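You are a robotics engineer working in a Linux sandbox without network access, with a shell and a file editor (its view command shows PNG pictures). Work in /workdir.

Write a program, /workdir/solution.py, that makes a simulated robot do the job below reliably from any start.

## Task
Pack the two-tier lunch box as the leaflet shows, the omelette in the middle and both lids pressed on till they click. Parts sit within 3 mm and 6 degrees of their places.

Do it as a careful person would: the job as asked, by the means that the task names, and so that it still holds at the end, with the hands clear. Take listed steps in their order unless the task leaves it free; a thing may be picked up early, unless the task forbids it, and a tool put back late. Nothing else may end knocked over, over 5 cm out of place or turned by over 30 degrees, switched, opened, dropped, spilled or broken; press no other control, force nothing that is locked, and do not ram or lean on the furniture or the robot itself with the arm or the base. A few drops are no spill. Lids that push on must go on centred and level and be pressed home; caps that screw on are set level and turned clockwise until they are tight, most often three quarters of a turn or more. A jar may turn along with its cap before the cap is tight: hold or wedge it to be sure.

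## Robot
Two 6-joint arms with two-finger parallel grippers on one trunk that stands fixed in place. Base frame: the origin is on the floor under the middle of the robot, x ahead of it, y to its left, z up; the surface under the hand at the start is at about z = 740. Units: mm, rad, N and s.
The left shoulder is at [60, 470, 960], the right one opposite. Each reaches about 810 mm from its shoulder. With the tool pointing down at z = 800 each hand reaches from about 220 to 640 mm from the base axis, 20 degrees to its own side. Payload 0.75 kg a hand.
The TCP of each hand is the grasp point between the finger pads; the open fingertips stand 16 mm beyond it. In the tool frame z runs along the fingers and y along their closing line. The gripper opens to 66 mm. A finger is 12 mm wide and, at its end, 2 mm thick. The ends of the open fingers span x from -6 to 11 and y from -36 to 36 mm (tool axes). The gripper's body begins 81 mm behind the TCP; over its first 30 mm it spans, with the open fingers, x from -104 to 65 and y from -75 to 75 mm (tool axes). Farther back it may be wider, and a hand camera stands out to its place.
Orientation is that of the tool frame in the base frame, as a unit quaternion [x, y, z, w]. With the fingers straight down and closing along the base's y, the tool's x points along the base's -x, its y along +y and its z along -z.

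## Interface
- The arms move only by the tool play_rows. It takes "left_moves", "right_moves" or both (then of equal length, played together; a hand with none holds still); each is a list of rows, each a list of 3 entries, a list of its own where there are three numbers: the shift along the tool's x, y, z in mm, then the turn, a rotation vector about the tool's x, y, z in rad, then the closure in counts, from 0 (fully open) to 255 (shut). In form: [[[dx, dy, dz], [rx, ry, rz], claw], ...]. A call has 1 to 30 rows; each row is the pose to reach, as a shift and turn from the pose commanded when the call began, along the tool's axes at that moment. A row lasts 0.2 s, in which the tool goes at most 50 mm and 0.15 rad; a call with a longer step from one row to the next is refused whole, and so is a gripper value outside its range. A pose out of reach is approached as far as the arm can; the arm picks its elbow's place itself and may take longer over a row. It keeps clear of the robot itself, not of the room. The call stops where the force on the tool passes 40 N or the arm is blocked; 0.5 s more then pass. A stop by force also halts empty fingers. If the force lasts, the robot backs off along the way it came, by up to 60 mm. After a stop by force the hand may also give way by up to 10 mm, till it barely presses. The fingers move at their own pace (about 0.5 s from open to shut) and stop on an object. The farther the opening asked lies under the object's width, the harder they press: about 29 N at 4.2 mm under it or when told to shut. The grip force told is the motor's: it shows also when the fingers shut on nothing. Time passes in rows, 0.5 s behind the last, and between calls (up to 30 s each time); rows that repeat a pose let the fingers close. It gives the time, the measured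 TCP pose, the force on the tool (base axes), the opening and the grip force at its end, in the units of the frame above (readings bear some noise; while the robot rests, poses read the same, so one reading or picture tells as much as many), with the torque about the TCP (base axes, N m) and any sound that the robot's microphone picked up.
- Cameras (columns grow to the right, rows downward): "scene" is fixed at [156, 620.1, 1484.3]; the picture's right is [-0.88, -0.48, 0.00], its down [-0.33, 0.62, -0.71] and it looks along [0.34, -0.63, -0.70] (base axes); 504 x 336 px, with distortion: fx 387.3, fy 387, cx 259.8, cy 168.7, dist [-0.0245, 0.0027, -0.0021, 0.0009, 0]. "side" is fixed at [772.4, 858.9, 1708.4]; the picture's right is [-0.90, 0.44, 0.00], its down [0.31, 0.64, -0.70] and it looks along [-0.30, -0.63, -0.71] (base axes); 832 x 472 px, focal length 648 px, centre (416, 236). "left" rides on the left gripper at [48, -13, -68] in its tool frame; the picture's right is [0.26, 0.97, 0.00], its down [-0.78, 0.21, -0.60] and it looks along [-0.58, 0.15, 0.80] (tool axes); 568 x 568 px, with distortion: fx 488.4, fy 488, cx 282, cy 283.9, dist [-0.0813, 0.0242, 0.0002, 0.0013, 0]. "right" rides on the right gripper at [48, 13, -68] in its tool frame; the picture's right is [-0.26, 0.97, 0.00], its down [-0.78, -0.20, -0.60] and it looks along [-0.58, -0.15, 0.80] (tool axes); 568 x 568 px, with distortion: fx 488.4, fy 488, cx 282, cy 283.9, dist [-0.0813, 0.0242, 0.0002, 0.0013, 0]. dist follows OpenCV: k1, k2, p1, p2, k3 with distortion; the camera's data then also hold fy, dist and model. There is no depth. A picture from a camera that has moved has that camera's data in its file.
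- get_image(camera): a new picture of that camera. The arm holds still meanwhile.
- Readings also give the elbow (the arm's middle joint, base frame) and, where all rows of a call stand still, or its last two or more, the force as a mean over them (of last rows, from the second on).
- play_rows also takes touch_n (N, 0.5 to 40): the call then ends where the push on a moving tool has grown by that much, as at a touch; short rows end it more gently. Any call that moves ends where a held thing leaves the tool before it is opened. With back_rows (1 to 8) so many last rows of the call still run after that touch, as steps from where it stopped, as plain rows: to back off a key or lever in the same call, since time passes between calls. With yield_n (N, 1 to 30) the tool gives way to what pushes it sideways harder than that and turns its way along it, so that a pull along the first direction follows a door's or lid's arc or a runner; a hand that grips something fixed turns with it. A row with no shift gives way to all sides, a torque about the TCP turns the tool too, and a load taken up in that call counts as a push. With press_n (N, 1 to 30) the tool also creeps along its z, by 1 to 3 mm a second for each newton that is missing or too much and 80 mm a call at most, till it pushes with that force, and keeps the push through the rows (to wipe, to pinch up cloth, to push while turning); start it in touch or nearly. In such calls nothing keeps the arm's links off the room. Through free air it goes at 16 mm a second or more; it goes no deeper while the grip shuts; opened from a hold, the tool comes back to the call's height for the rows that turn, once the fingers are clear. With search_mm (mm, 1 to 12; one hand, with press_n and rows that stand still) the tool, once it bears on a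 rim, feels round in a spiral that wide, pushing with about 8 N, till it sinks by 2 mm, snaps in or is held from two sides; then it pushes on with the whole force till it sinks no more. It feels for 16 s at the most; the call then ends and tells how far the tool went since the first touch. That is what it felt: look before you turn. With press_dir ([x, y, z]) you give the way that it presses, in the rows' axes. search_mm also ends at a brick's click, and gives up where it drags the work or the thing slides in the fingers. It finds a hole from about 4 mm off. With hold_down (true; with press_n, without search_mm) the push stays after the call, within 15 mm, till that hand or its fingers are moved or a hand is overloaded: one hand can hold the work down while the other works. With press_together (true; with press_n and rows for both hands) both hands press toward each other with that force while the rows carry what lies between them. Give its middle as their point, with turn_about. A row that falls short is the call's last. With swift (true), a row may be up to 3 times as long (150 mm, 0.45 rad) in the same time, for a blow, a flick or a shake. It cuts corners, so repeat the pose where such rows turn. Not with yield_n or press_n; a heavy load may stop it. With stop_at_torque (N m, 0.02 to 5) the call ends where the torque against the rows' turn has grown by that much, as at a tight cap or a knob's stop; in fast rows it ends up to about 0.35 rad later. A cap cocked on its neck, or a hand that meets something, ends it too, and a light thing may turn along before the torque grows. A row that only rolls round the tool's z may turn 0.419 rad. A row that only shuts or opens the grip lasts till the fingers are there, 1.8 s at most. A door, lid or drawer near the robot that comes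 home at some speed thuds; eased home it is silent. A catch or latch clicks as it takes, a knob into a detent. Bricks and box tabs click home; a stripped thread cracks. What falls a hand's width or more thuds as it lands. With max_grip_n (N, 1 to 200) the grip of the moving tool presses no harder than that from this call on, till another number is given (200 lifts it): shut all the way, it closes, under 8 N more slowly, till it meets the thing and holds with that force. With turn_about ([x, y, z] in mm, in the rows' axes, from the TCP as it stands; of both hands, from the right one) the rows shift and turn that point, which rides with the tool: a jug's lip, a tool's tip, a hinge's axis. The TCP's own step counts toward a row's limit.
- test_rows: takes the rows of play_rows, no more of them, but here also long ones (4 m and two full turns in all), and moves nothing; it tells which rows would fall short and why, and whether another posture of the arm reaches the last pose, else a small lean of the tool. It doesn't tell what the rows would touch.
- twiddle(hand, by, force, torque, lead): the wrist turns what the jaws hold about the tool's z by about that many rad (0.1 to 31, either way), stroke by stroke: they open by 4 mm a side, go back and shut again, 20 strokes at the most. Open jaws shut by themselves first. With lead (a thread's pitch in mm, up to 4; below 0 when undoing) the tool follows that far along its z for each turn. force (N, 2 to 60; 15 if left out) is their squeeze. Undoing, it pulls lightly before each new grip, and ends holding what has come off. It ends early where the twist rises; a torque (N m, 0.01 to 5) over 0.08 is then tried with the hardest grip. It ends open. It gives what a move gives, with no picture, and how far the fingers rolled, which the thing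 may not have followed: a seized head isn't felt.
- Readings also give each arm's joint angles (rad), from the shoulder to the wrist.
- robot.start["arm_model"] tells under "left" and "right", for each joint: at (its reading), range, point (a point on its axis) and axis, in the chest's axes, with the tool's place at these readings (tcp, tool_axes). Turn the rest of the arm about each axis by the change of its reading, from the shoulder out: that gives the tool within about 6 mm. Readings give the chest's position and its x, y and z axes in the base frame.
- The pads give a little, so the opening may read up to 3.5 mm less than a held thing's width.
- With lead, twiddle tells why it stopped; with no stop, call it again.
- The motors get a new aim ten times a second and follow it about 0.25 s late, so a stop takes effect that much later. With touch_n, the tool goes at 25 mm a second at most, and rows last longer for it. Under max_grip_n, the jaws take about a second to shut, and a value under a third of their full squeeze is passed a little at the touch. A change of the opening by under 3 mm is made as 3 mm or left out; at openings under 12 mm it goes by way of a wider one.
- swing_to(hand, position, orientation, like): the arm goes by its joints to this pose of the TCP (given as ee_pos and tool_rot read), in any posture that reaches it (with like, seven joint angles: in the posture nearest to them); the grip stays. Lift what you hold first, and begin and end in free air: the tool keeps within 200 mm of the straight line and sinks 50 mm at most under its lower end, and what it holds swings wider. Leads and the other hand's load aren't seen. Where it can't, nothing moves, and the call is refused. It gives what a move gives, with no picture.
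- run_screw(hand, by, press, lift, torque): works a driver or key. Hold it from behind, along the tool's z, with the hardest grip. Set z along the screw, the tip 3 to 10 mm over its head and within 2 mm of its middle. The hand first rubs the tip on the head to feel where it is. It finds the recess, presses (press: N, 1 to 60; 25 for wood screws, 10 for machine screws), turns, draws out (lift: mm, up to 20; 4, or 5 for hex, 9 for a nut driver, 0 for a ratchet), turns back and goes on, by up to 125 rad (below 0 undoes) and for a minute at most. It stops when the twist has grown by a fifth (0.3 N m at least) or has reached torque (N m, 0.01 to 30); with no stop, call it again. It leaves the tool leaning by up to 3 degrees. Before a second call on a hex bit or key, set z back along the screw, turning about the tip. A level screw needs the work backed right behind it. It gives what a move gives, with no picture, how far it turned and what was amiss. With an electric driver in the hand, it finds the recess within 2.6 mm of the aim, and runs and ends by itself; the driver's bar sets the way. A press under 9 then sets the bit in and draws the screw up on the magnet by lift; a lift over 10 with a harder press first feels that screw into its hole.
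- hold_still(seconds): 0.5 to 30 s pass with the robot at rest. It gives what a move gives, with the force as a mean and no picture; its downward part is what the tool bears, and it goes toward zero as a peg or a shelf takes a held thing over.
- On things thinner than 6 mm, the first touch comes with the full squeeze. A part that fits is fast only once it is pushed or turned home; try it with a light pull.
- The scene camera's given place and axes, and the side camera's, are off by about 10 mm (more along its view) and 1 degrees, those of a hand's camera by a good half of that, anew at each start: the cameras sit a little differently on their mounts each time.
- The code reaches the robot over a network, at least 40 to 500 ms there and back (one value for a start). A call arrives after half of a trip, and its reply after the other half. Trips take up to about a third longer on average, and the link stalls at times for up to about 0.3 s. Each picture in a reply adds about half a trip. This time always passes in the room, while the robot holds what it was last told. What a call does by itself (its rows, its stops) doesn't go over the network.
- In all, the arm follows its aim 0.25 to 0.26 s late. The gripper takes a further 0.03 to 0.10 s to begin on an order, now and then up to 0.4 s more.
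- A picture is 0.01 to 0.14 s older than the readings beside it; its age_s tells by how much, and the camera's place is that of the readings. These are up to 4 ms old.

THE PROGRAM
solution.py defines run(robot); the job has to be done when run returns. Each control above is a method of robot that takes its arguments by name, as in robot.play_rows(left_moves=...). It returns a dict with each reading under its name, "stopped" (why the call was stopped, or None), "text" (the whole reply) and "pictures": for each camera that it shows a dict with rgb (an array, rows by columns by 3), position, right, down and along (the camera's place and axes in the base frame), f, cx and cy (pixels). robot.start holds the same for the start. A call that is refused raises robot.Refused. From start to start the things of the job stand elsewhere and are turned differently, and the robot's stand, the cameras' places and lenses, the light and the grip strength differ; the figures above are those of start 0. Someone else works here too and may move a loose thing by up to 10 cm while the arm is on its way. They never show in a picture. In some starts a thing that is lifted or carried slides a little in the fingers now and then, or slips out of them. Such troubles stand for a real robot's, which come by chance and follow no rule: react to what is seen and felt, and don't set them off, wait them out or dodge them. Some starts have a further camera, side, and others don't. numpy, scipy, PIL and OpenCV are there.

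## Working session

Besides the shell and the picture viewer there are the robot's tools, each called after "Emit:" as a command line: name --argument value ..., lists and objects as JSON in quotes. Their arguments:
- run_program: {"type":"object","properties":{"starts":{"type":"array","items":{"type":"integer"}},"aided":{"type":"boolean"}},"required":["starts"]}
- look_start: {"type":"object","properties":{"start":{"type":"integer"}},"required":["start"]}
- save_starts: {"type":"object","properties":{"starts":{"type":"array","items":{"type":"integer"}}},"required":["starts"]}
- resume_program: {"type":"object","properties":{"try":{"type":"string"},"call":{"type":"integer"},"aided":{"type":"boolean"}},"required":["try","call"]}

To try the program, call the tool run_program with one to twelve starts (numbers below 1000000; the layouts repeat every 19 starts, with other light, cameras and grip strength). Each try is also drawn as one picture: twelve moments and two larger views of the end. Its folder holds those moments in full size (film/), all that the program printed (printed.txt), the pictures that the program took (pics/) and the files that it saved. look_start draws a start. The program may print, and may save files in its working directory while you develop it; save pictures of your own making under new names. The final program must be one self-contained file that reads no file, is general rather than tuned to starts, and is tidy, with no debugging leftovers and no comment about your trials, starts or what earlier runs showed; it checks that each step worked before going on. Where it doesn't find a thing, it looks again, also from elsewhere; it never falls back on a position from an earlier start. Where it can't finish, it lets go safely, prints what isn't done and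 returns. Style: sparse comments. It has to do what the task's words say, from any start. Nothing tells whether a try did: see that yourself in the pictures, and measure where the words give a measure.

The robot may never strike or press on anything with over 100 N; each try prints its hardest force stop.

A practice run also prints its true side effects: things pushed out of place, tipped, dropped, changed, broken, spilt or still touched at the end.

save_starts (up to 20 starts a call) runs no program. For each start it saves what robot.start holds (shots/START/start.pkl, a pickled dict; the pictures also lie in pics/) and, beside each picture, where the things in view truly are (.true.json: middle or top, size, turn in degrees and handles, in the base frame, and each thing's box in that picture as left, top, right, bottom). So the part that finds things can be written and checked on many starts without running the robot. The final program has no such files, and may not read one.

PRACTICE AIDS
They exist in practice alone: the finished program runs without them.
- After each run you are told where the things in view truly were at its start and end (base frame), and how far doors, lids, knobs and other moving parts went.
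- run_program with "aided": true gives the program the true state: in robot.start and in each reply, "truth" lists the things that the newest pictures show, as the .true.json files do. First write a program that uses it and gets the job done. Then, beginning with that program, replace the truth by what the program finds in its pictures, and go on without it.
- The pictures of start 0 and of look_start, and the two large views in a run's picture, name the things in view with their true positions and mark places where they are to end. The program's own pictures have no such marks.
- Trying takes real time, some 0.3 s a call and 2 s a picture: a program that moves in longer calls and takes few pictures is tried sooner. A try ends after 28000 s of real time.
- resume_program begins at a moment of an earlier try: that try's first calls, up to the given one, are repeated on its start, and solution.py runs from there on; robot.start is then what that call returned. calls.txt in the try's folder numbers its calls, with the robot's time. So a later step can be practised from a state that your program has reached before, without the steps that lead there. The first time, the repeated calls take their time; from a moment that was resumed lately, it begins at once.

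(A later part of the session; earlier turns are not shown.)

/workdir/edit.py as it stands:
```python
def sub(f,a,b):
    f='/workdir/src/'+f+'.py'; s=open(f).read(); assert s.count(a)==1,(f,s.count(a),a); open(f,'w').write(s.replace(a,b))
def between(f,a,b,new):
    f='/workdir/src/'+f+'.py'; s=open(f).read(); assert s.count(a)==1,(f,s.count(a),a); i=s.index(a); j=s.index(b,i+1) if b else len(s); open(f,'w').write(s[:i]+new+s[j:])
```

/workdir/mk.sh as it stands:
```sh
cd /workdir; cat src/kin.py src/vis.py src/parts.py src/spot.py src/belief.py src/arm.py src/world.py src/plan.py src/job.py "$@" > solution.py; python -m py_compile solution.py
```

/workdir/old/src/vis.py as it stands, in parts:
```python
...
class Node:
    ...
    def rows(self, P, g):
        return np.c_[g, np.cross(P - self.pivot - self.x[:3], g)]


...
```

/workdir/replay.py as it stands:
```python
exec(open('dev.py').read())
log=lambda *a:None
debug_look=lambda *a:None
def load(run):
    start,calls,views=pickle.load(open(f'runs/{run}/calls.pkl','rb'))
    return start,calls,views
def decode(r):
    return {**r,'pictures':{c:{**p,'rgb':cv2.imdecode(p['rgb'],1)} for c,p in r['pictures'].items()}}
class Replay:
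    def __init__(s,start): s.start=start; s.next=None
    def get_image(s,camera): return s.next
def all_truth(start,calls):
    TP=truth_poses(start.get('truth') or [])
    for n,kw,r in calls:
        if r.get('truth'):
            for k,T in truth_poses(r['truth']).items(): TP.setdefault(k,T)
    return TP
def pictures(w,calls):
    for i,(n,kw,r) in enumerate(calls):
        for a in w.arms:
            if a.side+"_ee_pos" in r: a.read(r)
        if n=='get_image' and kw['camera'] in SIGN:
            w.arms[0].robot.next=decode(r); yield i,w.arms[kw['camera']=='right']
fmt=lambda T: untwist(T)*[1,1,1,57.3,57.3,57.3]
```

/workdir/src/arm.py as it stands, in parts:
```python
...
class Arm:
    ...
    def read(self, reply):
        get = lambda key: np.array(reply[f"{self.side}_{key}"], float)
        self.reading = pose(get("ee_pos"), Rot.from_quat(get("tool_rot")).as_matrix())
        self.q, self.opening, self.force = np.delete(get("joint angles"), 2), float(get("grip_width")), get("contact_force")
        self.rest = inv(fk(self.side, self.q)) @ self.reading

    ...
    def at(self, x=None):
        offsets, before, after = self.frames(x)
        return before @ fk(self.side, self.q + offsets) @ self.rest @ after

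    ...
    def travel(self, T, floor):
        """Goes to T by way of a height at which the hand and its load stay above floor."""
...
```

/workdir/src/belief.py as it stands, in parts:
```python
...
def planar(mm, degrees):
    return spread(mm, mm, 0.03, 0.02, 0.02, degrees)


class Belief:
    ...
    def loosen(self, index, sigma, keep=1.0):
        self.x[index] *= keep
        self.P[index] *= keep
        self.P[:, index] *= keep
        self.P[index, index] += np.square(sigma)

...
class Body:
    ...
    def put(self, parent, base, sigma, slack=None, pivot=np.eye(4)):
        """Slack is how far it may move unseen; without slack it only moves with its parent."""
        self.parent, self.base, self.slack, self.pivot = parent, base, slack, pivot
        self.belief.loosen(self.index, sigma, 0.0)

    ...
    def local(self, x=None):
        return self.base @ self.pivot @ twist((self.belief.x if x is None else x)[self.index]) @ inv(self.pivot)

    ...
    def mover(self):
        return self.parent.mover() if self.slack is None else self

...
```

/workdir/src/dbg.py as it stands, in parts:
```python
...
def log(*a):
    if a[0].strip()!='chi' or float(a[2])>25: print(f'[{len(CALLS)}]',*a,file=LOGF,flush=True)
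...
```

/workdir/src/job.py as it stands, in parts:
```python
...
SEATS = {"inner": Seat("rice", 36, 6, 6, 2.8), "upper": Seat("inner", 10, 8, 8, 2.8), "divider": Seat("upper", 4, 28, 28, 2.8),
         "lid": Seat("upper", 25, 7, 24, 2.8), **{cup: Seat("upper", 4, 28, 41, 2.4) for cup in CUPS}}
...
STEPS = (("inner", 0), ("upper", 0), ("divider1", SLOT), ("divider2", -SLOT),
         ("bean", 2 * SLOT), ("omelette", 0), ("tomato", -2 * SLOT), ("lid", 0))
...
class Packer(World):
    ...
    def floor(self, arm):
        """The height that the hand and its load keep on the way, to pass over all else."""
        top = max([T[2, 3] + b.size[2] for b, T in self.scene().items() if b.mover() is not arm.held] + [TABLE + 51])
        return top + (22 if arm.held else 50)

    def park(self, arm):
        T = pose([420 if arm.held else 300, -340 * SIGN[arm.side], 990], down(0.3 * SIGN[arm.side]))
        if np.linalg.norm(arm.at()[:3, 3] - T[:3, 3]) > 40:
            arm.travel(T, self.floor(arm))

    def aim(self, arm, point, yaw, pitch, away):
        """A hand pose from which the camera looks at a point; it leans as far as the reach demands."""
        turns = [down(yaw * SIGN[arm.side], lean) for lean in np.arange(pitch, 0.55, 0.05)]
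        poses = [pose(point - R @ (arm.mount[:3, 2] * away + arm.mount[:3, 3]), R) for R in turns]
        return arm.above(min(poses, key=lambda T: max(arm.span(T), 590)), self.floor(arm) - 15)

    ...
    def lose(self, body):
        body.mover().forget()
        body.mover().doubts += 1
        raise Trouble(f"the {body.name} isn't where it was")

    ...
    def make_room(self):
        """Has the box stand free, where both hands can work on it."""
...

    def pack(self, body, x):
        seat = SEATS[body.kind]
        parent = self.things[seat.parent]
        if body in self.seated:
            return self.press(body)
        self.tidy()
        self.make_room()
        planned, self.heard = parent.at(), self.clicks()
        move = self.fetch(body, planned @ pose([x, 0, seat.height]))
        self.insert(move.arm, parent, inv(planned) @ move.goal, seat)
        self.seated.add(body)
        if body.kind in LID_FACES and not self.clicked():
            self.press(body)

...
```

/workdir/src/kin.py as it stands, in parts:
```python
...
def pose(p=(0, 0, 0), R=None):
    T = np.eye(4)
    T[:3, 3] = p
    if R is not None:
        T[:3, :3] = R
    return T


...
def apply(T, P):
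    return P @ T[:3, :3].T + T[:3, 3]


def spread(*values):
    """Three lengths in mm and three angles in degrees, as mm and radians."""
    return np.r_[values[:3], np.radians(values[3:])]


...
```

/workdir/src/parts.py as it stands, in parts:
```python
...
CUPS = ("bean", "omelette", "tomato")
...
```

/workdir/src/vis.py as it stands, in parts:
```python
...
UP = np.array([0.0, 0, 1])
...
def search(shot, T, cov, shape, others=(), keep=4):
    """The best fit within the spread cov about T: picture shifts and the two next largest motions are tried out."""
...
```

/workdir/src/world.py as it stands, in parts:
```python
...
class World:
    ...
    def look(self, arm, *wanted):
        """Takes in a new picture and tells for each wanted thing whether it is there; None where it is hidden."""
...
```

```bash
cd /workdir; cat > t_slips.py <<'EOF'
import glob,re,collections
C=collections.Counter(); n=0; per=collections.Counter(); rows=[]
for f in sorted(glob.glob('runs/*/log.txt')):
    L=open(f).read().split('\n')
    if not any('fetch' in l for l in L): continue
    n+=1; cur=None; k=0
    for i,l in enumerate(L):
        m=re.search(r'\] (?:fetch|aside) (\w+)',l)
        if m: cur=m[1]; t0=i
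        if 'TROUBLE' in l and ('left the tool' in l or 'slipped out' in l or "can't be seen in the hand" in l):
            k+=1; C[cur]+=1
            held=sum('in hand' in x for x in L[t0:i])
            nxt=[x for x in L[i:i+400] if ' hunt ' in x or ' new ' in x][:1]
            rows.append((f[5:-8],cur,held,re.search(r'row \d+|slipped|seen',l)[0],'hunt' if nxt and 'hunt' in nxt[0] else ''))
    per[k]+=1
print(n,C,per)
print(collections.Counter((r[2],r[4]) for r in rows))
for r in rows:
    if r[4] or 'div' in r[1] or r[2]!=1: print(r)
EOF
python t_slips.py
```

```text
90 Counter({'divider1': 10, 'bean': 8, 'inner': 7, 'upper': 5, 'tomato': 5, 'lid': 4, 'omelette': 4, 'divider2': 1}) Counter({0: 65, 1: 14, 3: 6, 2: 4, 4: 1})
Counter({(1, ''): 20, (4, ''): 11, (0, ''): 5, (1, 'hunt'): 4, (3, ''): 2, (2, ''): 1, (7, ''): 1})
('010_start44', 'inner', 0, 'row 15', '')
('012_start56', 'bean', 2, 'row 6', '')
('012_start56', 'tomato', 0, 'row 12', '')
('012_start56', 'tomato', 0, 'slipped', '')
('012_start59', 'inner', 3, 'row 6', '')
('013_start63', 'divider1', 4, 'seen', '')
('013_start63', 'divider2', 4, 'seen', '')
('013_start65', 'divider1', 4, 'seen', '')
('013_start67', 'divider1', 4, 'seen', '')
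('013_start67', 'divider1', 4, 'seen', '')
('013_start67', 'divider1', 7, 'seen', '')
('013_start68', 'divider1', 4, 'seen', '')
('013_start70', 'divider1', 4, 'seen', '')
('013_start70', 'divider1', 4, 'seen', '')
('013_start70', 'divider1', 4, 'seen', '')
('013_start70', 'divider1', 4, 'seen', '')
('015_start5', 'bean', 1, 'row 4', 'hunt')
('016_start4', 'bean', 1, 'row 10', 'hunt')
('016_start4', 'bean', 3, 'row 1', '')
('017_start80', 'tomato', 4, 'row 8', '')
('018_start77', 'tomato', 0, 'row 12', '')
('018_start79', 'bean', 1, 'row 5', 'hunt')
('018_start87', 'upper', 0, 'row 12', '')
('021_start17', 'bean', 1, 'row 6', 'hunt')
```

```bash
cd /workdir; cat > e1.py <<'EOF'
from edit import *
sub('job','''    def pack(self, body, x):
''','''    def review(self):
        """Sets right any cup that has slid, before the lid hides it."""
        upper, cups = self.things["upper"], {self.things[name]: x for name, x in STEPS if name in CUPS}
        middle = apply(upper.at(), 40 * UP)
        arm = min(self.arms, key=lambda a: np.linalg.norm(a.shoulder - middle))
        self.park(arm.mate)
        arm.claw = 0.0
        arm.travel(self.aim(arm, middle, 0.7, -0.25, 250), self.floor(arm))
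        for cup in self.seated.intersection(cups):
            self.belief.loosen(cup.index, planar(1.5, 2))
        if not self.look(arm, upper.mover(), upper, *cups)[0]:
            self.lose(upper)
        log('   review', [(cup.local()[:2, 3] - [x, 0]).round(1).tolist() for cup, x in cups.items()])  #D
        for cup, x in cups.items():
            if cup not in self.seated or np.linalg.norm(cup.local()[:2, 3] - [x, 0]) > SEATS[cup.kind].play:
                self.seated.discard(cup)
                self.pack(cup, x)

    def pack(self, body, x):
''')
sub('job','''        self.make_room()
        planned,''','''        self.make_room()
        if body.kind == "lid":
            self.review()
        planned,''')
open('src/exp9.py','w').write('''

_insert=Packer.insert; ONCE={}
def insert(s,arm,parent,place,seat):
    b=arm.held
    if b.kind in CUPS and b.name not in ONCE:
        ONCE[b.name]=1; d={'bean':[-3.0,0,0],'omelette':[1.5,0,0],'tomato':[0,0,0]}[b.name]
        _insert(s,arm,parent,pose(d)@place,seat); b.put(parent,place,spread(1.2, 0.8, 0.3, 1, 1, 1.5))
    else: _insert(s,arm,parent,place,seat)
Packer.insert=insert
''')
EOF
python e1.py; sh mk.sh src/dbg.py src/exp9.py
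```

```text
(no output)
```

Emit:
run_program --starts '[29,30,31,32]' --aided true

```text
start 29: the program ran to its end; ended at 820 s after 492 calls; force stops 0; side effects: none; picture: runs/022_start29/film.png
truly, at the start (base frame, mm): rice tier middle [485.0, -149.0, 761.0], turned -110.0 degrees; upper tier middle [441.0, 223.0, 756.0], turned 1.0 degrees; divider middle [308.0, 161.0, 770.0], turned -176.0 degrees; divider middle [311.0, 119.0, 770.0], turned -176.0 degrees; bean cup middle [308.0, 36.0, 761.0], turned -33.0 degrees; omelette cup middle [456.0, 66.0, 761.0], turned -123.0 degrees; tomato cup middle [315.0, -131.0, 761.0], turned 21.0 degrees; inner lid middle [559.0, 61.0, 749.0], turned 77.0 degrees; lunch box lid middle [546.0, -311.0, 754.0], turned 170.0 degrees; divider rack middle [309.0, 140.0, 751.0], turned -86.0 degrees; filter spout middle [375.0, 378.0, 811.0], turned -90.0 degrees
truly, at the end (base frame, mm): rice tier middle [366.0, -5.0, 761.0], turned 165.0 degrees; upper tier middle [365.0, -5.0, 802.0], turned -15.0 degrees; divider middle [340.0, 1.0, 811.0], turned 75.0 degrees; divider middle [392.0, -13.0, 811.0], turned 75.0 degrees; bean cup middle [417.0, -19.0, 811.0], turned -104.0 degrees; omelette cup middle [365.0, -5.0, 811.0], turned -15.0 degrees; tomato cup middle [314.0, 7.0, 811.0], turned -15.0 degrees; inner lid middle [366.0, -5.0, 785.0], turned -15.0 degrees; lunch box lid middle [365.0, -5.0, 825.0], turned 165.0 degrees; filter spout middle [375.0, 378.0, 811.0], turned -90.0 degrees; cartridge stopper middle [375.0, 465.0, 771.0], turned 90.0 degrees; spout stand middle [375.0, 425.0, 753.0], turned -90.0 degrees; divider rack middle [309.0, 140.0, 751.0], turned -85.0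 degrees; filter housing middle [550.0, 425.0, 805.0], turned 90.0 degrees; water filter base middle [504.0, 610.0, 769.0], turned -90.0 degrees; brass flame ring middle [415.0, -680.0, 747.0], turned 90.0 degrees
The lunch box is packed.

start 30: the program ran to its end; ended at 969 s after 483 calls; force stops 0; side effects: none; picture: runs/022_start30/film.png
truly, at the start (base frame, mm): rice tier middle [465.0, -165.0, 761.0], turned 89.0 degrees; upper tier middle [562.0, 225.0, 756.0], turned -60.0 degrees; divider middle [387.0, 182.0, 770.0], turned 177.0 degrees; divider middle [385.0, 140.0, 770.0], turned 177.0 degrees; bean cup middle [337.0, -120.0, 761.0], turned -143.0 degrees; omelette cup middle [602.0, -99.0, 761.0], turned 0.0 degrees; tomato cup middle [518.0, -316.0, 761.0], turned 175.0 degrees; inner lid middle [437.0, 21.0, 749.0], turned -175.0 degrees; lunch box lid middle [354.0, -335.0, 754.0], turned 176.0 degrees; divider rack middle [386.0, 161.0, 751.0], turned -93.0 degrees; filter spout middle [375.0, 328.0, 811.0], turned -90.0 degrees; spout stand middle [375.0, 375.0, 753.0], turned -90.0 degrees; filter housing middle [550.0, 375.0, 805.0], turned 90.0 degrees; cartridge stopper middle [375.0, 415.0, 771.0], turned 90.0 degrees
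truly, at the end (base frame, mm): rice tier middle [305.0, -3.0, 761.0], turned 91.0 degrees; upper tier middle [305.0, -3.0, 802.0], turned -90.0 degrees; divider middle [305.0, -30.0, 811.0], turned -179.0 degrees; divider middle [306.0, 24.0, 811.0], turned -180.0 degrees; omelette cup middle [304.0, -3.0, 811.0], turned 90.0 degrees; tomato cup middle [305.0, 50.0, 811.0], turned -89.0 degrees; inner lid middle [305.0, -3.0, 785.0], turned 90.0 degrees; lunch box lid middle [305.0, -3.0, 825.0], turned -90.0 degrees; filter spout middle [375.0, 328.0, 811.0], turned -90.0 degrees; cartridge stopper middle [375.0, 415.0, 771.0], turned 90.0 degrees; spout stand middle [375.0, 375.0, 753.0], turned -90.0 degrees; filter housing middle [550.0, 375.0, 805.0], turned 90.0 degrees; divider rack middle [385.0, 162.0, 751.0], turned -92.0 degrees; water filter base middle [504.0, 560.0, 769.0], turned -90.0 degrees
Trouble: the lid isn't where it was.
The lunch box is packed.

start 31: the program ran to its end; ended at 769 s after 404 calls; force stops 0; side effects: none; picture: runs/022_start31/film.png
truly, at the start (base frame, mm): rice tier middle [466.0, 11.0, 761.0], turned -63.0 degrees; upper tier middle [553.0, 248.0, 756.0], turned 1.0 degrees; divider middle [389.0, 284.0, 770.0], turned 163.0 degrees; divider middle [377.0, 244.0, 770.0], turned 163.0 degrees; bean cup middle [354.0, -222.0, 761.0], turned -98.0 degrees; omelette cup middle [422.0, -195.0, 761.0], turned 71.0 degrees; tomato cup middle [319.0, -85.0, 761.0], turned -177.0 degrees; inner lid middle [492.0, 155.0, 749.0], turned -177.0 degrees; lunch box lid middle [597.0, -178.0, 754.0], turned 76.0 degrees; divider rack middle [383.0, 264.0, 751.0], turned -107.0 degrees; filter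 spout middle [375.0, 428.0, 811.0], turned -90.0 degrees; filter housing middle [550.0, 475.0, 805.0], turned 90.0 degrees; spout stand middle [375.0, 475.0, 753.0], turned -90.0 degrees; cartridge stopper middle [375.0, 515.0, 771.0], turned 90.0 degrees; leaflet middle [793.0, -11.0, 873.0], turned -88.0 degrees
truly, at the end (base frame, mm): rice tier middle [370.0, 1.0, 761.0], turned -30.0 degrees; upper tier middle [370.0, 1.0, 802.0], turned -30.0 degrees; divider middle [347.0, 14.0, 811.0], turned 60.0 degrees; divider middle [393.0, -13.0, 811.0], turned 60.0 degrees; bean cup middle [414.0, -24.0, 811.0], turned -120.0 degrees; omelette cup middle [370.0, 1.0, 811.0], turned -31.0 degrees; tomato cup middle [325.0, 28.0, 811.0], turned -120.0 degrees; inner lid middle [370.0, 1.0, 785.0], turned 150.0 degrees; lunch box lid middle [370.0, 1.0, 825.0], turned 150.0 degrees; filter spout middle [375.0, 428.0, 811.0], turned -90.0 degrees; divider rack middle [382.0, 265.0, 751.0], turned -108.0 degrees; spout stand middle [375.0, 475.0, 753.0], turned -90.0 degrees; cartridge stopper middle [375.0, 515.0, 771.0], turned 90.0 degrees; filter housing middle [550.0, 475.0, 805.0], turned 90.0 degrees; brass flame ring middle [415.0, -630.0, 747.0], turned 90.0 degrees; water filter base middle [504.0, 660.0, 769.0], turned -90.0 degrees
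The lunch box is packed.

start 32: the program ran to its end; ended at 703 s after 421 calls; force stops 0; side effects: none; picture: runs/022_start32/film.png
truly, at the start (base frame, mm): rice tier middle [480.0, 143.0, 761.0], turned 178.0 degrees; upper tier middle [470.0, 390.0, 756.0], turned -96.0 degrees; divider middle [294.0, 224.0, 770.0], turned -159.0 degrees; divider middle [308.0, 184.0, 770.0], turned -159.0 degrees; bean cup middle [339.0, 64.0, 761.0], turned -119.0 degrees; omelette cup middle [295.0, -54.0, 761.0], turned 134.0 degrees; tomato cup middle [331.0, -134.0, 761.0], turned -137.0 degrees; inner lid middle [571.0, 223.0, 749.0], turned -177.0 degrees; lunch box lid middle [552.0, -15.0, 754.0], turned -133.0 degrees; divider rack middle [301.0, 204.0, 751.0], turned -69.0 degrees
truly, at the end (base frame, mm): rice tier middle [358.0, 17.0, 761.0], turned 149.0 degrees; upper tier middle [358.0, 17.0, 802.0], turned -31.0 degrees; divider middle [335.0, 31.0, 811.0], turned 59.0 degrees; divider middle [382.0, 4.0, 811.0], turned -121.0 degrees; bean cup middle [313.0, 45.0, 811.0], turned -31.0 degrees; omelette cup middle [357.0, 17.0, 811.0], turned 59.0 degrees; tomato cup middle [405.0, -10.0, 811.0], turned 149.0 degrees; inner lid middle [358.0, 17.0, 785.0], turned 149.0 degrees; lunch box lid middle [358.0, 17.0, 825.0], turned 149.0 degrees; filter spout middle [375.0, 528.0, 811.0], turned -90.0 degrees; divider rack middle [302.0, 201.0, 751.0], turned -69.0 degrees; brass flame ring middle [415.0, -530.0, 747.0], turned 90.0 degrees; spout stand middle [375.0, 575.0, 753.0], turned -90.0 degrees; filter housing middle [550.0, 575.0, 805.0], turned 90.0 degrees; burner head middle [415.0, -625.0, 755.0], turned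 90.0 degrees; enamel drip dish middle [550.0, -585.0, 749.0], turned 90.0 degrees
The lunch box is packed.
```

```bash
cd /workdir && ls && ls runs | tail -20 && wc -l src/*.py && grep -H review runs/022*/log.txt | cut -c1-250
```

```text
__pycache__
an1.py
an2.py
an3.py
an4.py
an5.py
bundle.py
calls.py
camfit.pkl
camfit.py
camfit.txt
camfit0.pkl
cmd.py
crop.py
desync.py
dev.py
dims.pkl
drops.py
e1.py
edge.pkl
edit.py
ekf.pkl
ev.sh
evc.sh
ff3.py
finger.pkl
fingerfit.py
fingerfit2.py
kinfit.py
kinfit2.py
kinfit3.py
layouts.py
mk.sh
mont.py
old
ov0.py
pics
replay.py
runs
shots
solution.py
spot_19.pkl
spot_24.pkl
src
start0
summ.py
t_cnt.py
t_col.py
t_drift.py
t_edge.py
t_edge2.py
t_ekf.py
t_elbow.py
t_final.py
t_find.py
t_fric.py
t_grain.py
t_hunt.py
t_in.py
t_lie.py
t_lie2.py
t_mount.py
t_osc.py
t_plan.py
t_plan2.py
t_ribs.py
t_ring.py
t_sag.py
t_settle.py
t_show.py
t_slips.py
t_snap.py
t_spot.py
t_spot2.py
t_top.py
t_wall.py
v
zoom.py
019_start81
019_start82
020_start4
020_start77
020_start80
020_start82
020_start85
020_start87
021_start10
021_start11
021_start13
021_start15
021_start16
021_start17
021_start18
021_start80
022_start29
022_start30
022_start31
022_start32
   214 src/arm.py
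   119 src/belief.py
    25 src/chaos.py
    45 src/dbg.py
    40 src/exp1.py
    23 src/exp2.py
    13 src/exp3.py
    74 src/exp4.py
    23 src/exp5.py
    12 src/exp6.py
    11 src/exp7.py
    20 src/exp8.py
    10 src/exp9.py
    25 src/exph.py
   487 src/job.py
   102 src/kin.py
   112 src/parts.py
   160 src/plan.py
    97 src/spot.py
   255 src/vis.py
   172 src/world.py
  2039 total
runs/022_start29/log.txt:[355]    review [[-0.8, 3.2], [3.4, 2.9], [1.8, 1.6]]
runs/022_start30/log.txt:[311]    review [[-0.8, 2.1], [1.4, 2.8], [1.2, 2.4]]
runs/022_start30/log.txt:[404]    review [[-1.0, 2.6], [0.1, 1.2], [0.9, 1.7]]
runs/022_start31/log.txt:[327]    review [[-1.8, 0.2], [3.1, 0.8], [2.7, 0.6]]
runs/022_start32/log.txt:[342]    review [[-3.0, -0.9], [1.2, 0.5], [0.9, -0.9]]
```

```bash
cd /workdir && export OMP_NUM_THREADS=1 OPENBLAS_NUM_THREADS=1; python t_final.py -v 022 | cut -c1-220 | head -80; cat src/exp9.py; cat mk.sh
```

```text
bean [(268, -3.0, 0.1), (272, -3.3, 1.1), (306, -3.0, 0.1), (365, -2.0, 0.4), (388, -1.1, 0.6), (392, -1.5, -1.5), (393, -0.8, -0.3), (435, -1.1, 0.6), (479, -0.8, -0.3), (483, 0.2, -0.1)]
omelette [(306, 2.4, -1.4), (310, 1.2, -0.7), (365, 1.0, 0.3), (385, 1.2, -0.7), (387, 1.9, 0.5), (389, 1.0, 0.3), (392, 1.2, -0.7), (409, 1.0, 0.3), (426, 0.3, -1.0), (427, 1.2, -0.7), (429, 1.5, -1.7), (430, -0.7, -1.2
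tomato [(344, -0.1, -0.9), (483, -1.1, -0.6), (484, -1.3, -1.6)]
bean [(206, -1.7, -1.0), (207, -2.7, -0.0), (214, -0.7, -0.0), (215, -0.7, 1.0), (218, -0.7, -1.0), (259, -0.7, -0.0), (265, -0.7, -1.0), (320, -1.7, 1.0), (328, -0.7, -0.0), (329, -0.7, 1.0), (332, -0.7, -0.0), (333, -1
omelette [(259, 3.0, -1.0), (260, 2.0, -1.0), (265, 2.0, -0.0), (320, 1.0, -1.0), (332, 2.0, -1.0), (333, 1.0, -1.0), (350, 2.0, 1.0), (369, 0.0, 0.0), (370, -2.0, 0.0), (371, 0.0, 0.0), (373, 1.0, -0.0), (374, 2.0, -1.0
tomato [(300, -1.7, 0.0), (301, -0.7, 0.0), (304, -1.7, 0.0), (320, -0.7, 0.0), (328, -0.7, -1.0), (332, -1.7, -1.0), (333, -0.7, 0.0), (375, -0.7, -1.0), (376, -0.7, 0.0), (378, -0.7, -1.0), (475, -0.7, 0.0)]
bean [(241, -3.6, 1.2), (242, -3.1, 0.3), (278, -2.6, -0.5), (309, -3.1, 0.3), (316, -2.6, -0.5), (336, -3.5, -1.0), (337, -2.6, -0.5), (391, -4.0, -0.2), (395, -3.1, 0.3)]
omelette [(275, 1.7, 1.0), (278, 2.2, 0.1), (309, 1.7, 1.0), (316, 3.1, 0.6), (317, 2.2, 0.1), (336, 0.5, -0.9), (352, 0.0, 0.0), (353, 0.5, -0.9), (391, -0.4, -1.4), (395, 0.5, -0.9), (396, 0.0, 0.0)]
tomato [(310, 1.0, 0.7), (314, 0.5, -0.1), (317, -0.9, -0.5), (318, -1.2, 0.9), (320, -1.7, 0.0), (336, -0.4, 0.4), (337, -1.2, 0.9), (391, -0.4, 0.4), (395, -1.2, 0.9)]
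bean [(242, -2.7, -1.7), (243, -2.6, 0.5), (282, -4.0, 0.2), (286, -3.1, -0.3), (287, -3.5, 1.0), (324, -3.5, 0.1), (325, -3.5, 1.0), (326, -4.0, 0.2), (329, -3.5, 1.0), (368, -1.2, -0.0), (403, 0.2, 0.3), (404, 0.1, 1.2
omelette [(277, -1.0, 1.7), (278, -0.5, 0.9), (281, -0.9, -0.5), (285, 0.0, 0.0), (288, -0.9, -0.5), (326, -0.4, -1.4), (329, -0.9, -0.5), (367, -0.3, -1.4), (369, -0.9, -0.5), (402, -0.3, -1.4), (403, -0.9, -0.5), (407,
tomato [(325, -0.9, 0.5), (326, -0.4, -0.4), (330, 0.1, -1.2), (333, 0.0, 1.0), (352, -0.0, 1.9), (367, 0.5, 1.1), (403, -0.0, 1.9), (404, 0.0, 1.0), (407, -0.4, 0.5), (409, 0.5, 1.1)]
12 median 1.0
3.1 022_start31 bean [-3.1  0.3]
2.1 022_start29 tomato [-1.3 -1.6]
1.5 022_start31 tomato [-1.2  0.9]
1.3 022_start30 bean [1.3 0. ]
1.2 022_start32 tomato [0.5 1.1]
1.1 022_start32 bean [-0.7  0.8]
1.0 022_start32 omelette [-0.9 -0.5]
1.0 022_start30 omelette [ 0. -1.]
0.7 022_start30 tomato [-0.7  0. ]
0.2 022_start29 bean [ 0.2 -0.1]
0.0 022_start29 omelette [0. 0.]
0.0 022_start31 omelette [0. 0.]


_insert=Packer.insert; ONCE={}
def insert(s,arm,parent,place,seat):
    b=arm.held
    if b.kind in CUPS and b.name not in ONCE:
        ONCE[b.name]=1; d={'bean':[-3.0,0,0],'omelette':[1.5,0,0],'tomato':[0,0,0]}[b.name]
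        _insert(s,arm,parent,pose(d)@place,seat); b.put(parent,place,spread(1.2, 0.8, 0.3, 1, 1, 1.5))
    else: _insert(s,arm,parent,place,seat)
Packer.insert=insert
cd /workdir; cat src/kin.py src/vis.py src/parts.py src/spot.py src/belief.py src/arm.py src/world.py src/plan.py src/job.py "$@" > solution.py; python -m py_compile solution.py
```

```bash
cd /workdir && cat -n src/job.py | sed -n 1,260p
```

```text
     1	
     2	
     3	Seat = namedtuple("Seat", "parent height entry clear play")
     4	SEATS = {"inner": Seat("rice", 36, 6, 6, 2.8), "upper": Seat("inner", 10, 8, 8, 2.8), "divider": Seat("upper", 4, 28, 28, 2.8),
     5	         "lid": Seat("upper", 25, 7, 24, 2.8), **{cup: Seat("upper", 4, 28, 41, 2.4) for cup in CUPS}}
     6	POCKET_SEAT = Seat("rack", RACK_FLOOR, 12, 12, 6)
     7	LID_FACES = {"inner": 10, "lid": 28}
     8	STEPS = (("inner", 0), ("upper", 0), ("divider1", SLOT), ("divider2", -SLOT),
     9	         ("bean", 2 * SLOT), ("omelette", 0), ("tomato", -2 * SLOT), ("lid", 0))
    10	ALOFT = pose([360, 0, TABLE + 150])
    11	SURVEY = ((380, 280, 0.35), (570, 320, -0.1), (560, 90, 0.6), (360, 60, 0.9))
    12	
    13	
    14	class Packer(World):
    15	    def __init__(self, robot):
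    16	        super().__init__(robot)
    17	        self.seated, self.heard = set(), 0
    18	
    19	    def clicks(self):
    20	        return sum(arm.clicks for arm in self.arms)
    21	
    22	    def clicked(self):
    23	        return self.clicks() > self.heard
    24	
    25	    def floor(self, arm):
    26	        """The height that the hand and its load keep on the way, to pass over all else."""
    27	        top = max([T[2, 3] + b.size[2] for b, T in self.scene().items() if b.mover() is not arm.held] + [TABLE + 51])
    28	        return top + (22 if arm.held else 50)
    29	
    30	    def park(self, arm):
    31	        T = pose([420 if arm.held else 300, -340 * SIGN[arm.side], 990], down(0.3 * SIGN[arm.side]))
    32	        if np.linalg.norm(arm.at()[:3, 3] - T[:3, 3]) > 40:
    33	            arm.travel(T, self.floor(arm))
    34	
    35	    def aim(self, arm, point, yaw, pitch, away):
    36	        """A hand pose from which the camera looks at a point; it leans as far as the reach demands."""
    37	        turns = [down(yaw * SIGN[arm.side], lean) for lean in np.arange(pitch, 0.55, 0.05)]
    38	        poses = [pose(point - R @ (arm.mount[:3, 2] * away + arm.mount[:3, 3]), R) for R in turns]
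    39	        return arm.above(min(poses, key=lambda T: max(arm.span(T), 590)), self.floor(arm) - 15)
    40	
    41	    def scan(self, arm, point, yaw, away, roots):
    42	        self.park(arm.mate)
    43	        arm.claw = 0.0
    44	        arm.travel(self.aim(arm, np.array([*point[:2], TABLE]), yaw, -0.25, away), TABLE + 160)
    45	        shot = arm.shoot()
    46	        for root in roots:
    47	            if not root.askew() and (root.doubts < 2 or self.riders(root)):
    48	                self.locate(arm, shot, root)
    49	        self.table.add(shot, arm.camera())
    50	        debug_look(self, arm, shot, {}, ())  #D
    51	        return View(shot, arm.camera(), self.blockers(arm, None, self.scene()))
    52	
    53	    def roots(self):
    54	        return [b for b in self.things.values() if b.parent is None]
    55	
    56	    def missing(self):
    57	        return [b for b in self.roots() if not b.known()]
    58	
    59	    def survey(self, turn, roots):
    60	        return [self.scan(arm, [x, -SIGN[arm.side] * y], yaw + turn, 400, roots())
    61	                for arm, (x, y, yaw) in itertools.product(self.arms, SURVEY) if roots() and not arm.held]
    62	
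    63	    def seek(self, root):
    64	        """Looks round a thing's last place, also for neighbours that it may have shoved."""
    65	        place, views = root.at()[:3, 3], []
    66	        near = [b for b in self.roots() if np.linalg.norm(b.at()[:3, 3] - place) < 250]
    67	        for other in near:
    68	            other.merit = min(other.merit, 0.5)
    69	        for arm in sorted(self.arms, key=lambda a: np.linalg.norm(a.shoulder - place)):
    70	            outward = np.arctan2(*(place - arm.shoulder)[1::-1]) * SIGN[arm.side]
    71	            for swing, ahead in ((-0.3, 40), (0.5, -20), (-1.0, 80)):
    72	                if not root.known() and not arm.held:
    73	                    views.append(self.scan(arm, place + [ahead, 0, 0], outward + swing, 360, near))
    74	        self.hunt(root, views, 250)
    75	
    76	    def find(self):
    77	        """Looks for what is missing: round its last place, then all over the table."""
    78	        for root in self.missing():
    79	            if root.at()[0, 3] > 150:
    80	                self.seek(root)
    81	        views = self.survey(0.5, self.missing) + self.survey(-0.4, self.missing)
    82	        for root in self.missing():
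    83	            self.hunt(root, views, np.inf)
    84	        if self.missing():
    85	            raise Trouble("can't find the " + ", ".join(b.name for b in self.missing()))
    86	
    87	    def lose(self, body):
    88	        body.mover().forget()
    89	        body.mover().doubts += 1
    90	        raise Trouble(f"the {body.name} isn't where it was")
    91	
    92	    def expect(self, arm, body):
    93	        if not self.look(arm, body)[0]:
    94	            self.lose(body)
    95	
    96	    def watch(self, arm, point, busy):
    97	        """Brings the idle hand to where it sees a point from the side, clear of the other hand at the pose busy."""
    98	        taken = np.vstack([apply(raised(busy, h), hand_points(66)) for h in range(0, 250, 40)])[::3]
    99	        for away in range(300, 460, 15):
   100	            T = self.aim(arm, point, 1.4, 0.28, away)
   101	            if np.linalg.norm(apply(T, hand_points(66))[::3, None] - taken, axis=2).min() > 55:
   102	                break
   103	        arm.claw = 0.0
   104	        arm.travel(T, self.floor(arm))
   105	
   106	    def approach(self, arm, body, grasp, opening):
   107	        """Brings the hand to just over a thing, looking at it on the way."""
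   108	        planned = body.at()
   109	        back, depth = (-grasp[:3, 2], 31) if body.tips else (UP, body.size[2] - apply(grasp, TIP)[2])
   110	        over = lambda h: body.at() @ pose(back * (depth + h)) @ grasp
   111	        self.park(arm.mate)
   112	        arm.claw = claw_for(opening)
   113	        arm.travel(over(70), self.floor(arm))
   114	        for height, pace in ((14, 10), (7, 6)):
   115	            self.expect(arm, body)
   116	            if np.abs(misfit(body, planned)).max() > 20:
   117	                raise Trouble(f"the {body.name} has been moved")
   118	            arm.line(over(height), pace)
   119	        arm.settle(over(7), sideways=1.2, height=2.5)
   120	
   121	    def pick(self, arm, body, grasp):
   122	        hold = HOLDS[body.kind]
   123	        arm.failed.append(body.at() @ grasp)
   124	        self.approach(arm, body, grasp, hold.opening)
   125	        arm.line(body.at() @ grasp, 6)
   126	        state(arm, 'down', body.at() @ grasp)  #D
   127	        if arm.tip()[2] > apply(body.at() @ grasp, TIP)[2] + 7:
   128	            raise Trouble(f"the fingers met something at the {body.name}")
   129	        arm.settle(body.at() @ grasp, sideways=1.2, height=1.0, tries=4)
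   130	        arm.grip(0, max_grip_n=hold.force)
   131	        state(arm, 'gripped', body.at() @ grasp)  #D
   132	        if abs(arm.opening - hold.width + 0.5) > min(hold.width / 2, 3):
   133	            arm.grip(hold.opening)
   134	            self.lose(body)
   135	        arm.failed.pop()
   136	        self.take(arm, body)
   137	        arm.line(raised(arm.at(), 22), 8, STILL)
   138	        self.check_hold(arm)
   139	
   140	    def take(self, arm, body):
   141	        """From now on the thing rides with the hand, squared up and centred by the jaws."""
   142	        if body.parent is None or body.parent.kind == "rack":
   143	            body.home = body.parent, body.local()
   144	        inside = pose(-TIP) @ inv(arm.at()) @ body.at()
   145	        across = inside[:3, np.abs(inside[1, :3]).argmax()]
   146	        inside = pose(TIP, rotmat(np.cross(across * np.sign(across[1]), [0, 1, 0]))) @ inside
   147	        inside[1, 3] = 0
   148	        self.nudge(body.mover())
   149	        body.put(arm, inside, spread(1.2, 0.5, 1.2, 1.2, 2.5, 1), spread(2, 0.3, 3, 0.7, 4, 0.7), inv(inside) @ pose(TIP))
   150	        arm.held, body.merit, body.doubts = body, 1.0, 0
   151	        self.seated.discard(body)
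   152	
   153	    def nudge(self, body):
   154	        if body.parent is None:
   155	            self.belief.loosen(body.index, planar(1, 0.7))
   156	
   157	    def check_hold(self, arm):
   158	        """Whether the hand's camera shows what it holds; None where it is hidden."""
   159	        body = arm.held
   160	        if arm.opening < 0.3 * HOLDS[body.kind].width:
   161	            raise Trouble(f"the {body.name} has slipped out")
   162	        self.belief.loosen(body.index, body.slack * 0.1)
   163	        seen, = self.look(arm, body)
   164	        if seen is False:
   165	            self.belief.loosen(body.index, body.slack)
   166	        log('   in hand', fmt(body.local()), apply(inv(body.local()), TIP))  #D
   167	        return seen
   168	
   169	    def let_go(self, arm, parent):
   170	        body, T = arm.held, arm.held.at()
   171	        arm.grip(release(body))
   172	        arm.held = None
   173	        if parent:
   174	            self.nudge(parent.mover())
   175	            body.put(parent, inv(parent.at()) @ T, spread(1, 1, 1.5, 1.5, 1, 1))
   176	        else:
   177	            body.lay(T, 2, 2)
   178	        arm.line(raised(arm.at(), body.size[2] + T[2, 3] - arm.tip()[2] + 12), 6, STILL)
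   179	        arm.line(raised(arm.at(), 60))
   180	
   181	    def set_down(self, arm, goal):
   182	        body = arm.held
   183	        hand = lambda h: raised(goal, h) @ inv(body.local())
   184	        arm.travel(hand(25), self.floor(arm))
   185	        self.check_hold(arm) or self.check_hold(arm)
   186	        arm.settle(hand(6), sideways=2, height=2)
   187	        arm.line(hand(-3), 4, STILL)
   188	        log('   down', misfit(body, goal).round(1).tolist())  #D
   189	        arm.ease()
   190	        if bottom(body, body.at()) > bottom(body, goal) + 7:
   191	            raise Trouble(f"something is in the way of the {body.name}")
   192	        self.let_go(arm, None)
   193	        if body.tips:
   194	            body.forget()
   195	            self.find()
   196	        else:
   197	            self.expect(arm, body)
   198	
   199	    def inspect(self, arm, parent):
   200	        """Both cameras look at the held thing and at what it goes into."""
   201	        body, own = arm.held, self.check_hold(arm)
   202	        there, seen = self.look(arm.mate, parent.mover(), body)
   203	        if not there:
   204	            self.lose(parent)
   205	        if False in (own, seen) and True not in (own, seen):
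   206	            raise Trouble(f"the {body.name} can't be seen in the hand")
   207	
   208	    def lower(self, arm, goal, entry):
   209	        """Lowers what the hand holds step by step, till it is down or gets caught."""
   210	        body = arm.held
   211	        hand = lambda h: raised(goal, h) @ inv(body.local())
   212	        behind = lambda h: misfit(body, goal)[:, 2].mean() > max(h, 0) + 3
   213	        for height in np.linspace(entry - 5, -2 if body.kind in CUPS else -4, int(entry / 10) + 2):
   214	            arm.line(hand(height), 4, STILL)
   215	            if behind(height):
   216	                arm.line(hand(height), 4, STILL)
   217	            state(arm, f'lower {height:.0f} {misfit(body, goal).round(1).tolist()}', hand(0))  #D
   218	            if behind(height):
   219	                break
   220	            if body.kind in CUPS and 0 < height < 6:
   221	                arm.settle(hand(3), sideways=0.8, height=2.5, tries=3)
   222	        arm.ease()
   223	        state(arm, 'eased', hand(0))  #D
   224	
   225	    def centre(self, arm, goal):
   226	        """Sets a cup down anew, aiming against its last slide, till it stands in the middle of its place."""
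   227	        body, aim = arm.held, goal
   228	        for attempt in range(5):
   229	            off = misfit(body, goal).mean(0) * [1, 1, 0]
   230	            log('   centre', attempt, misfit(body, goal).mean(0))  #D
   231	            if np.linalg.norm(off) < 1.1 + 0.15 * attempt:
   232	                return
   233	            aim = aim @ pose(-0.4 * off)
   234	            arm.settle(raised(aim, 3) @ inv(body.local()), sideways=0.7, height=1.5, tries=4)
   235	            arm.line(raised(aim, -1.5) @ inv(body.local()), 4, STILL)
   236	            arm.ease()
   237	
   238	    def insert(self, arm, parent, place, seat):
   239	        """Lowers what the hand holds to a place in its parent's frame, and lets go once it sits there."""
   240	        body, goal = arm.held, lambda: parent.at() @ place
   241	        hand = lambda h: raised(goal(), h) @ inv(body.local())
   242	        self.park(arm.mate)
   243	        arm.travel(hand(seat.clear + 25), self.floor(arm))
   244	        self.watch(arm.mate, apply(goal(), 10 * UP), hand(0))
   245	        for attempt in range(4):
   246	            self.inspect(arm, parent)
   247	            log('   gaps', misfit(body, goal()).round(1).tolist())  #D
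   248	            if seat.clear > seat.entry:
   249	                arm.settle(hand(seat.clear + 6), sideways=1.2, height=2.5)
   250	            arm.line(hand(seat.entry + 8), 6)
   251	            self.inspect(arm, parent)
   252	            log('   gaps', misfit(body, goal()).round(1).tolist())  #D
   253	            arm.settle(hand(seat.entry + 3.5), apply(body.local(), corners(body)), 0.7, 1.8)
   254	            self.lower(arm, goal(), seat.entry)
   255	            self.nudge(parent.mover())
   256	            self.inspect(arm, parent)
   257	            log('   gaps end', attempt, misfit(body, goal()).round(1).tolist())  #D
   258	            if misfit(body, goal())[:, 2].max() < 3.5:
   259	                if body.kind in CUPS:
   260	                    self.centre(arm, goal())
```

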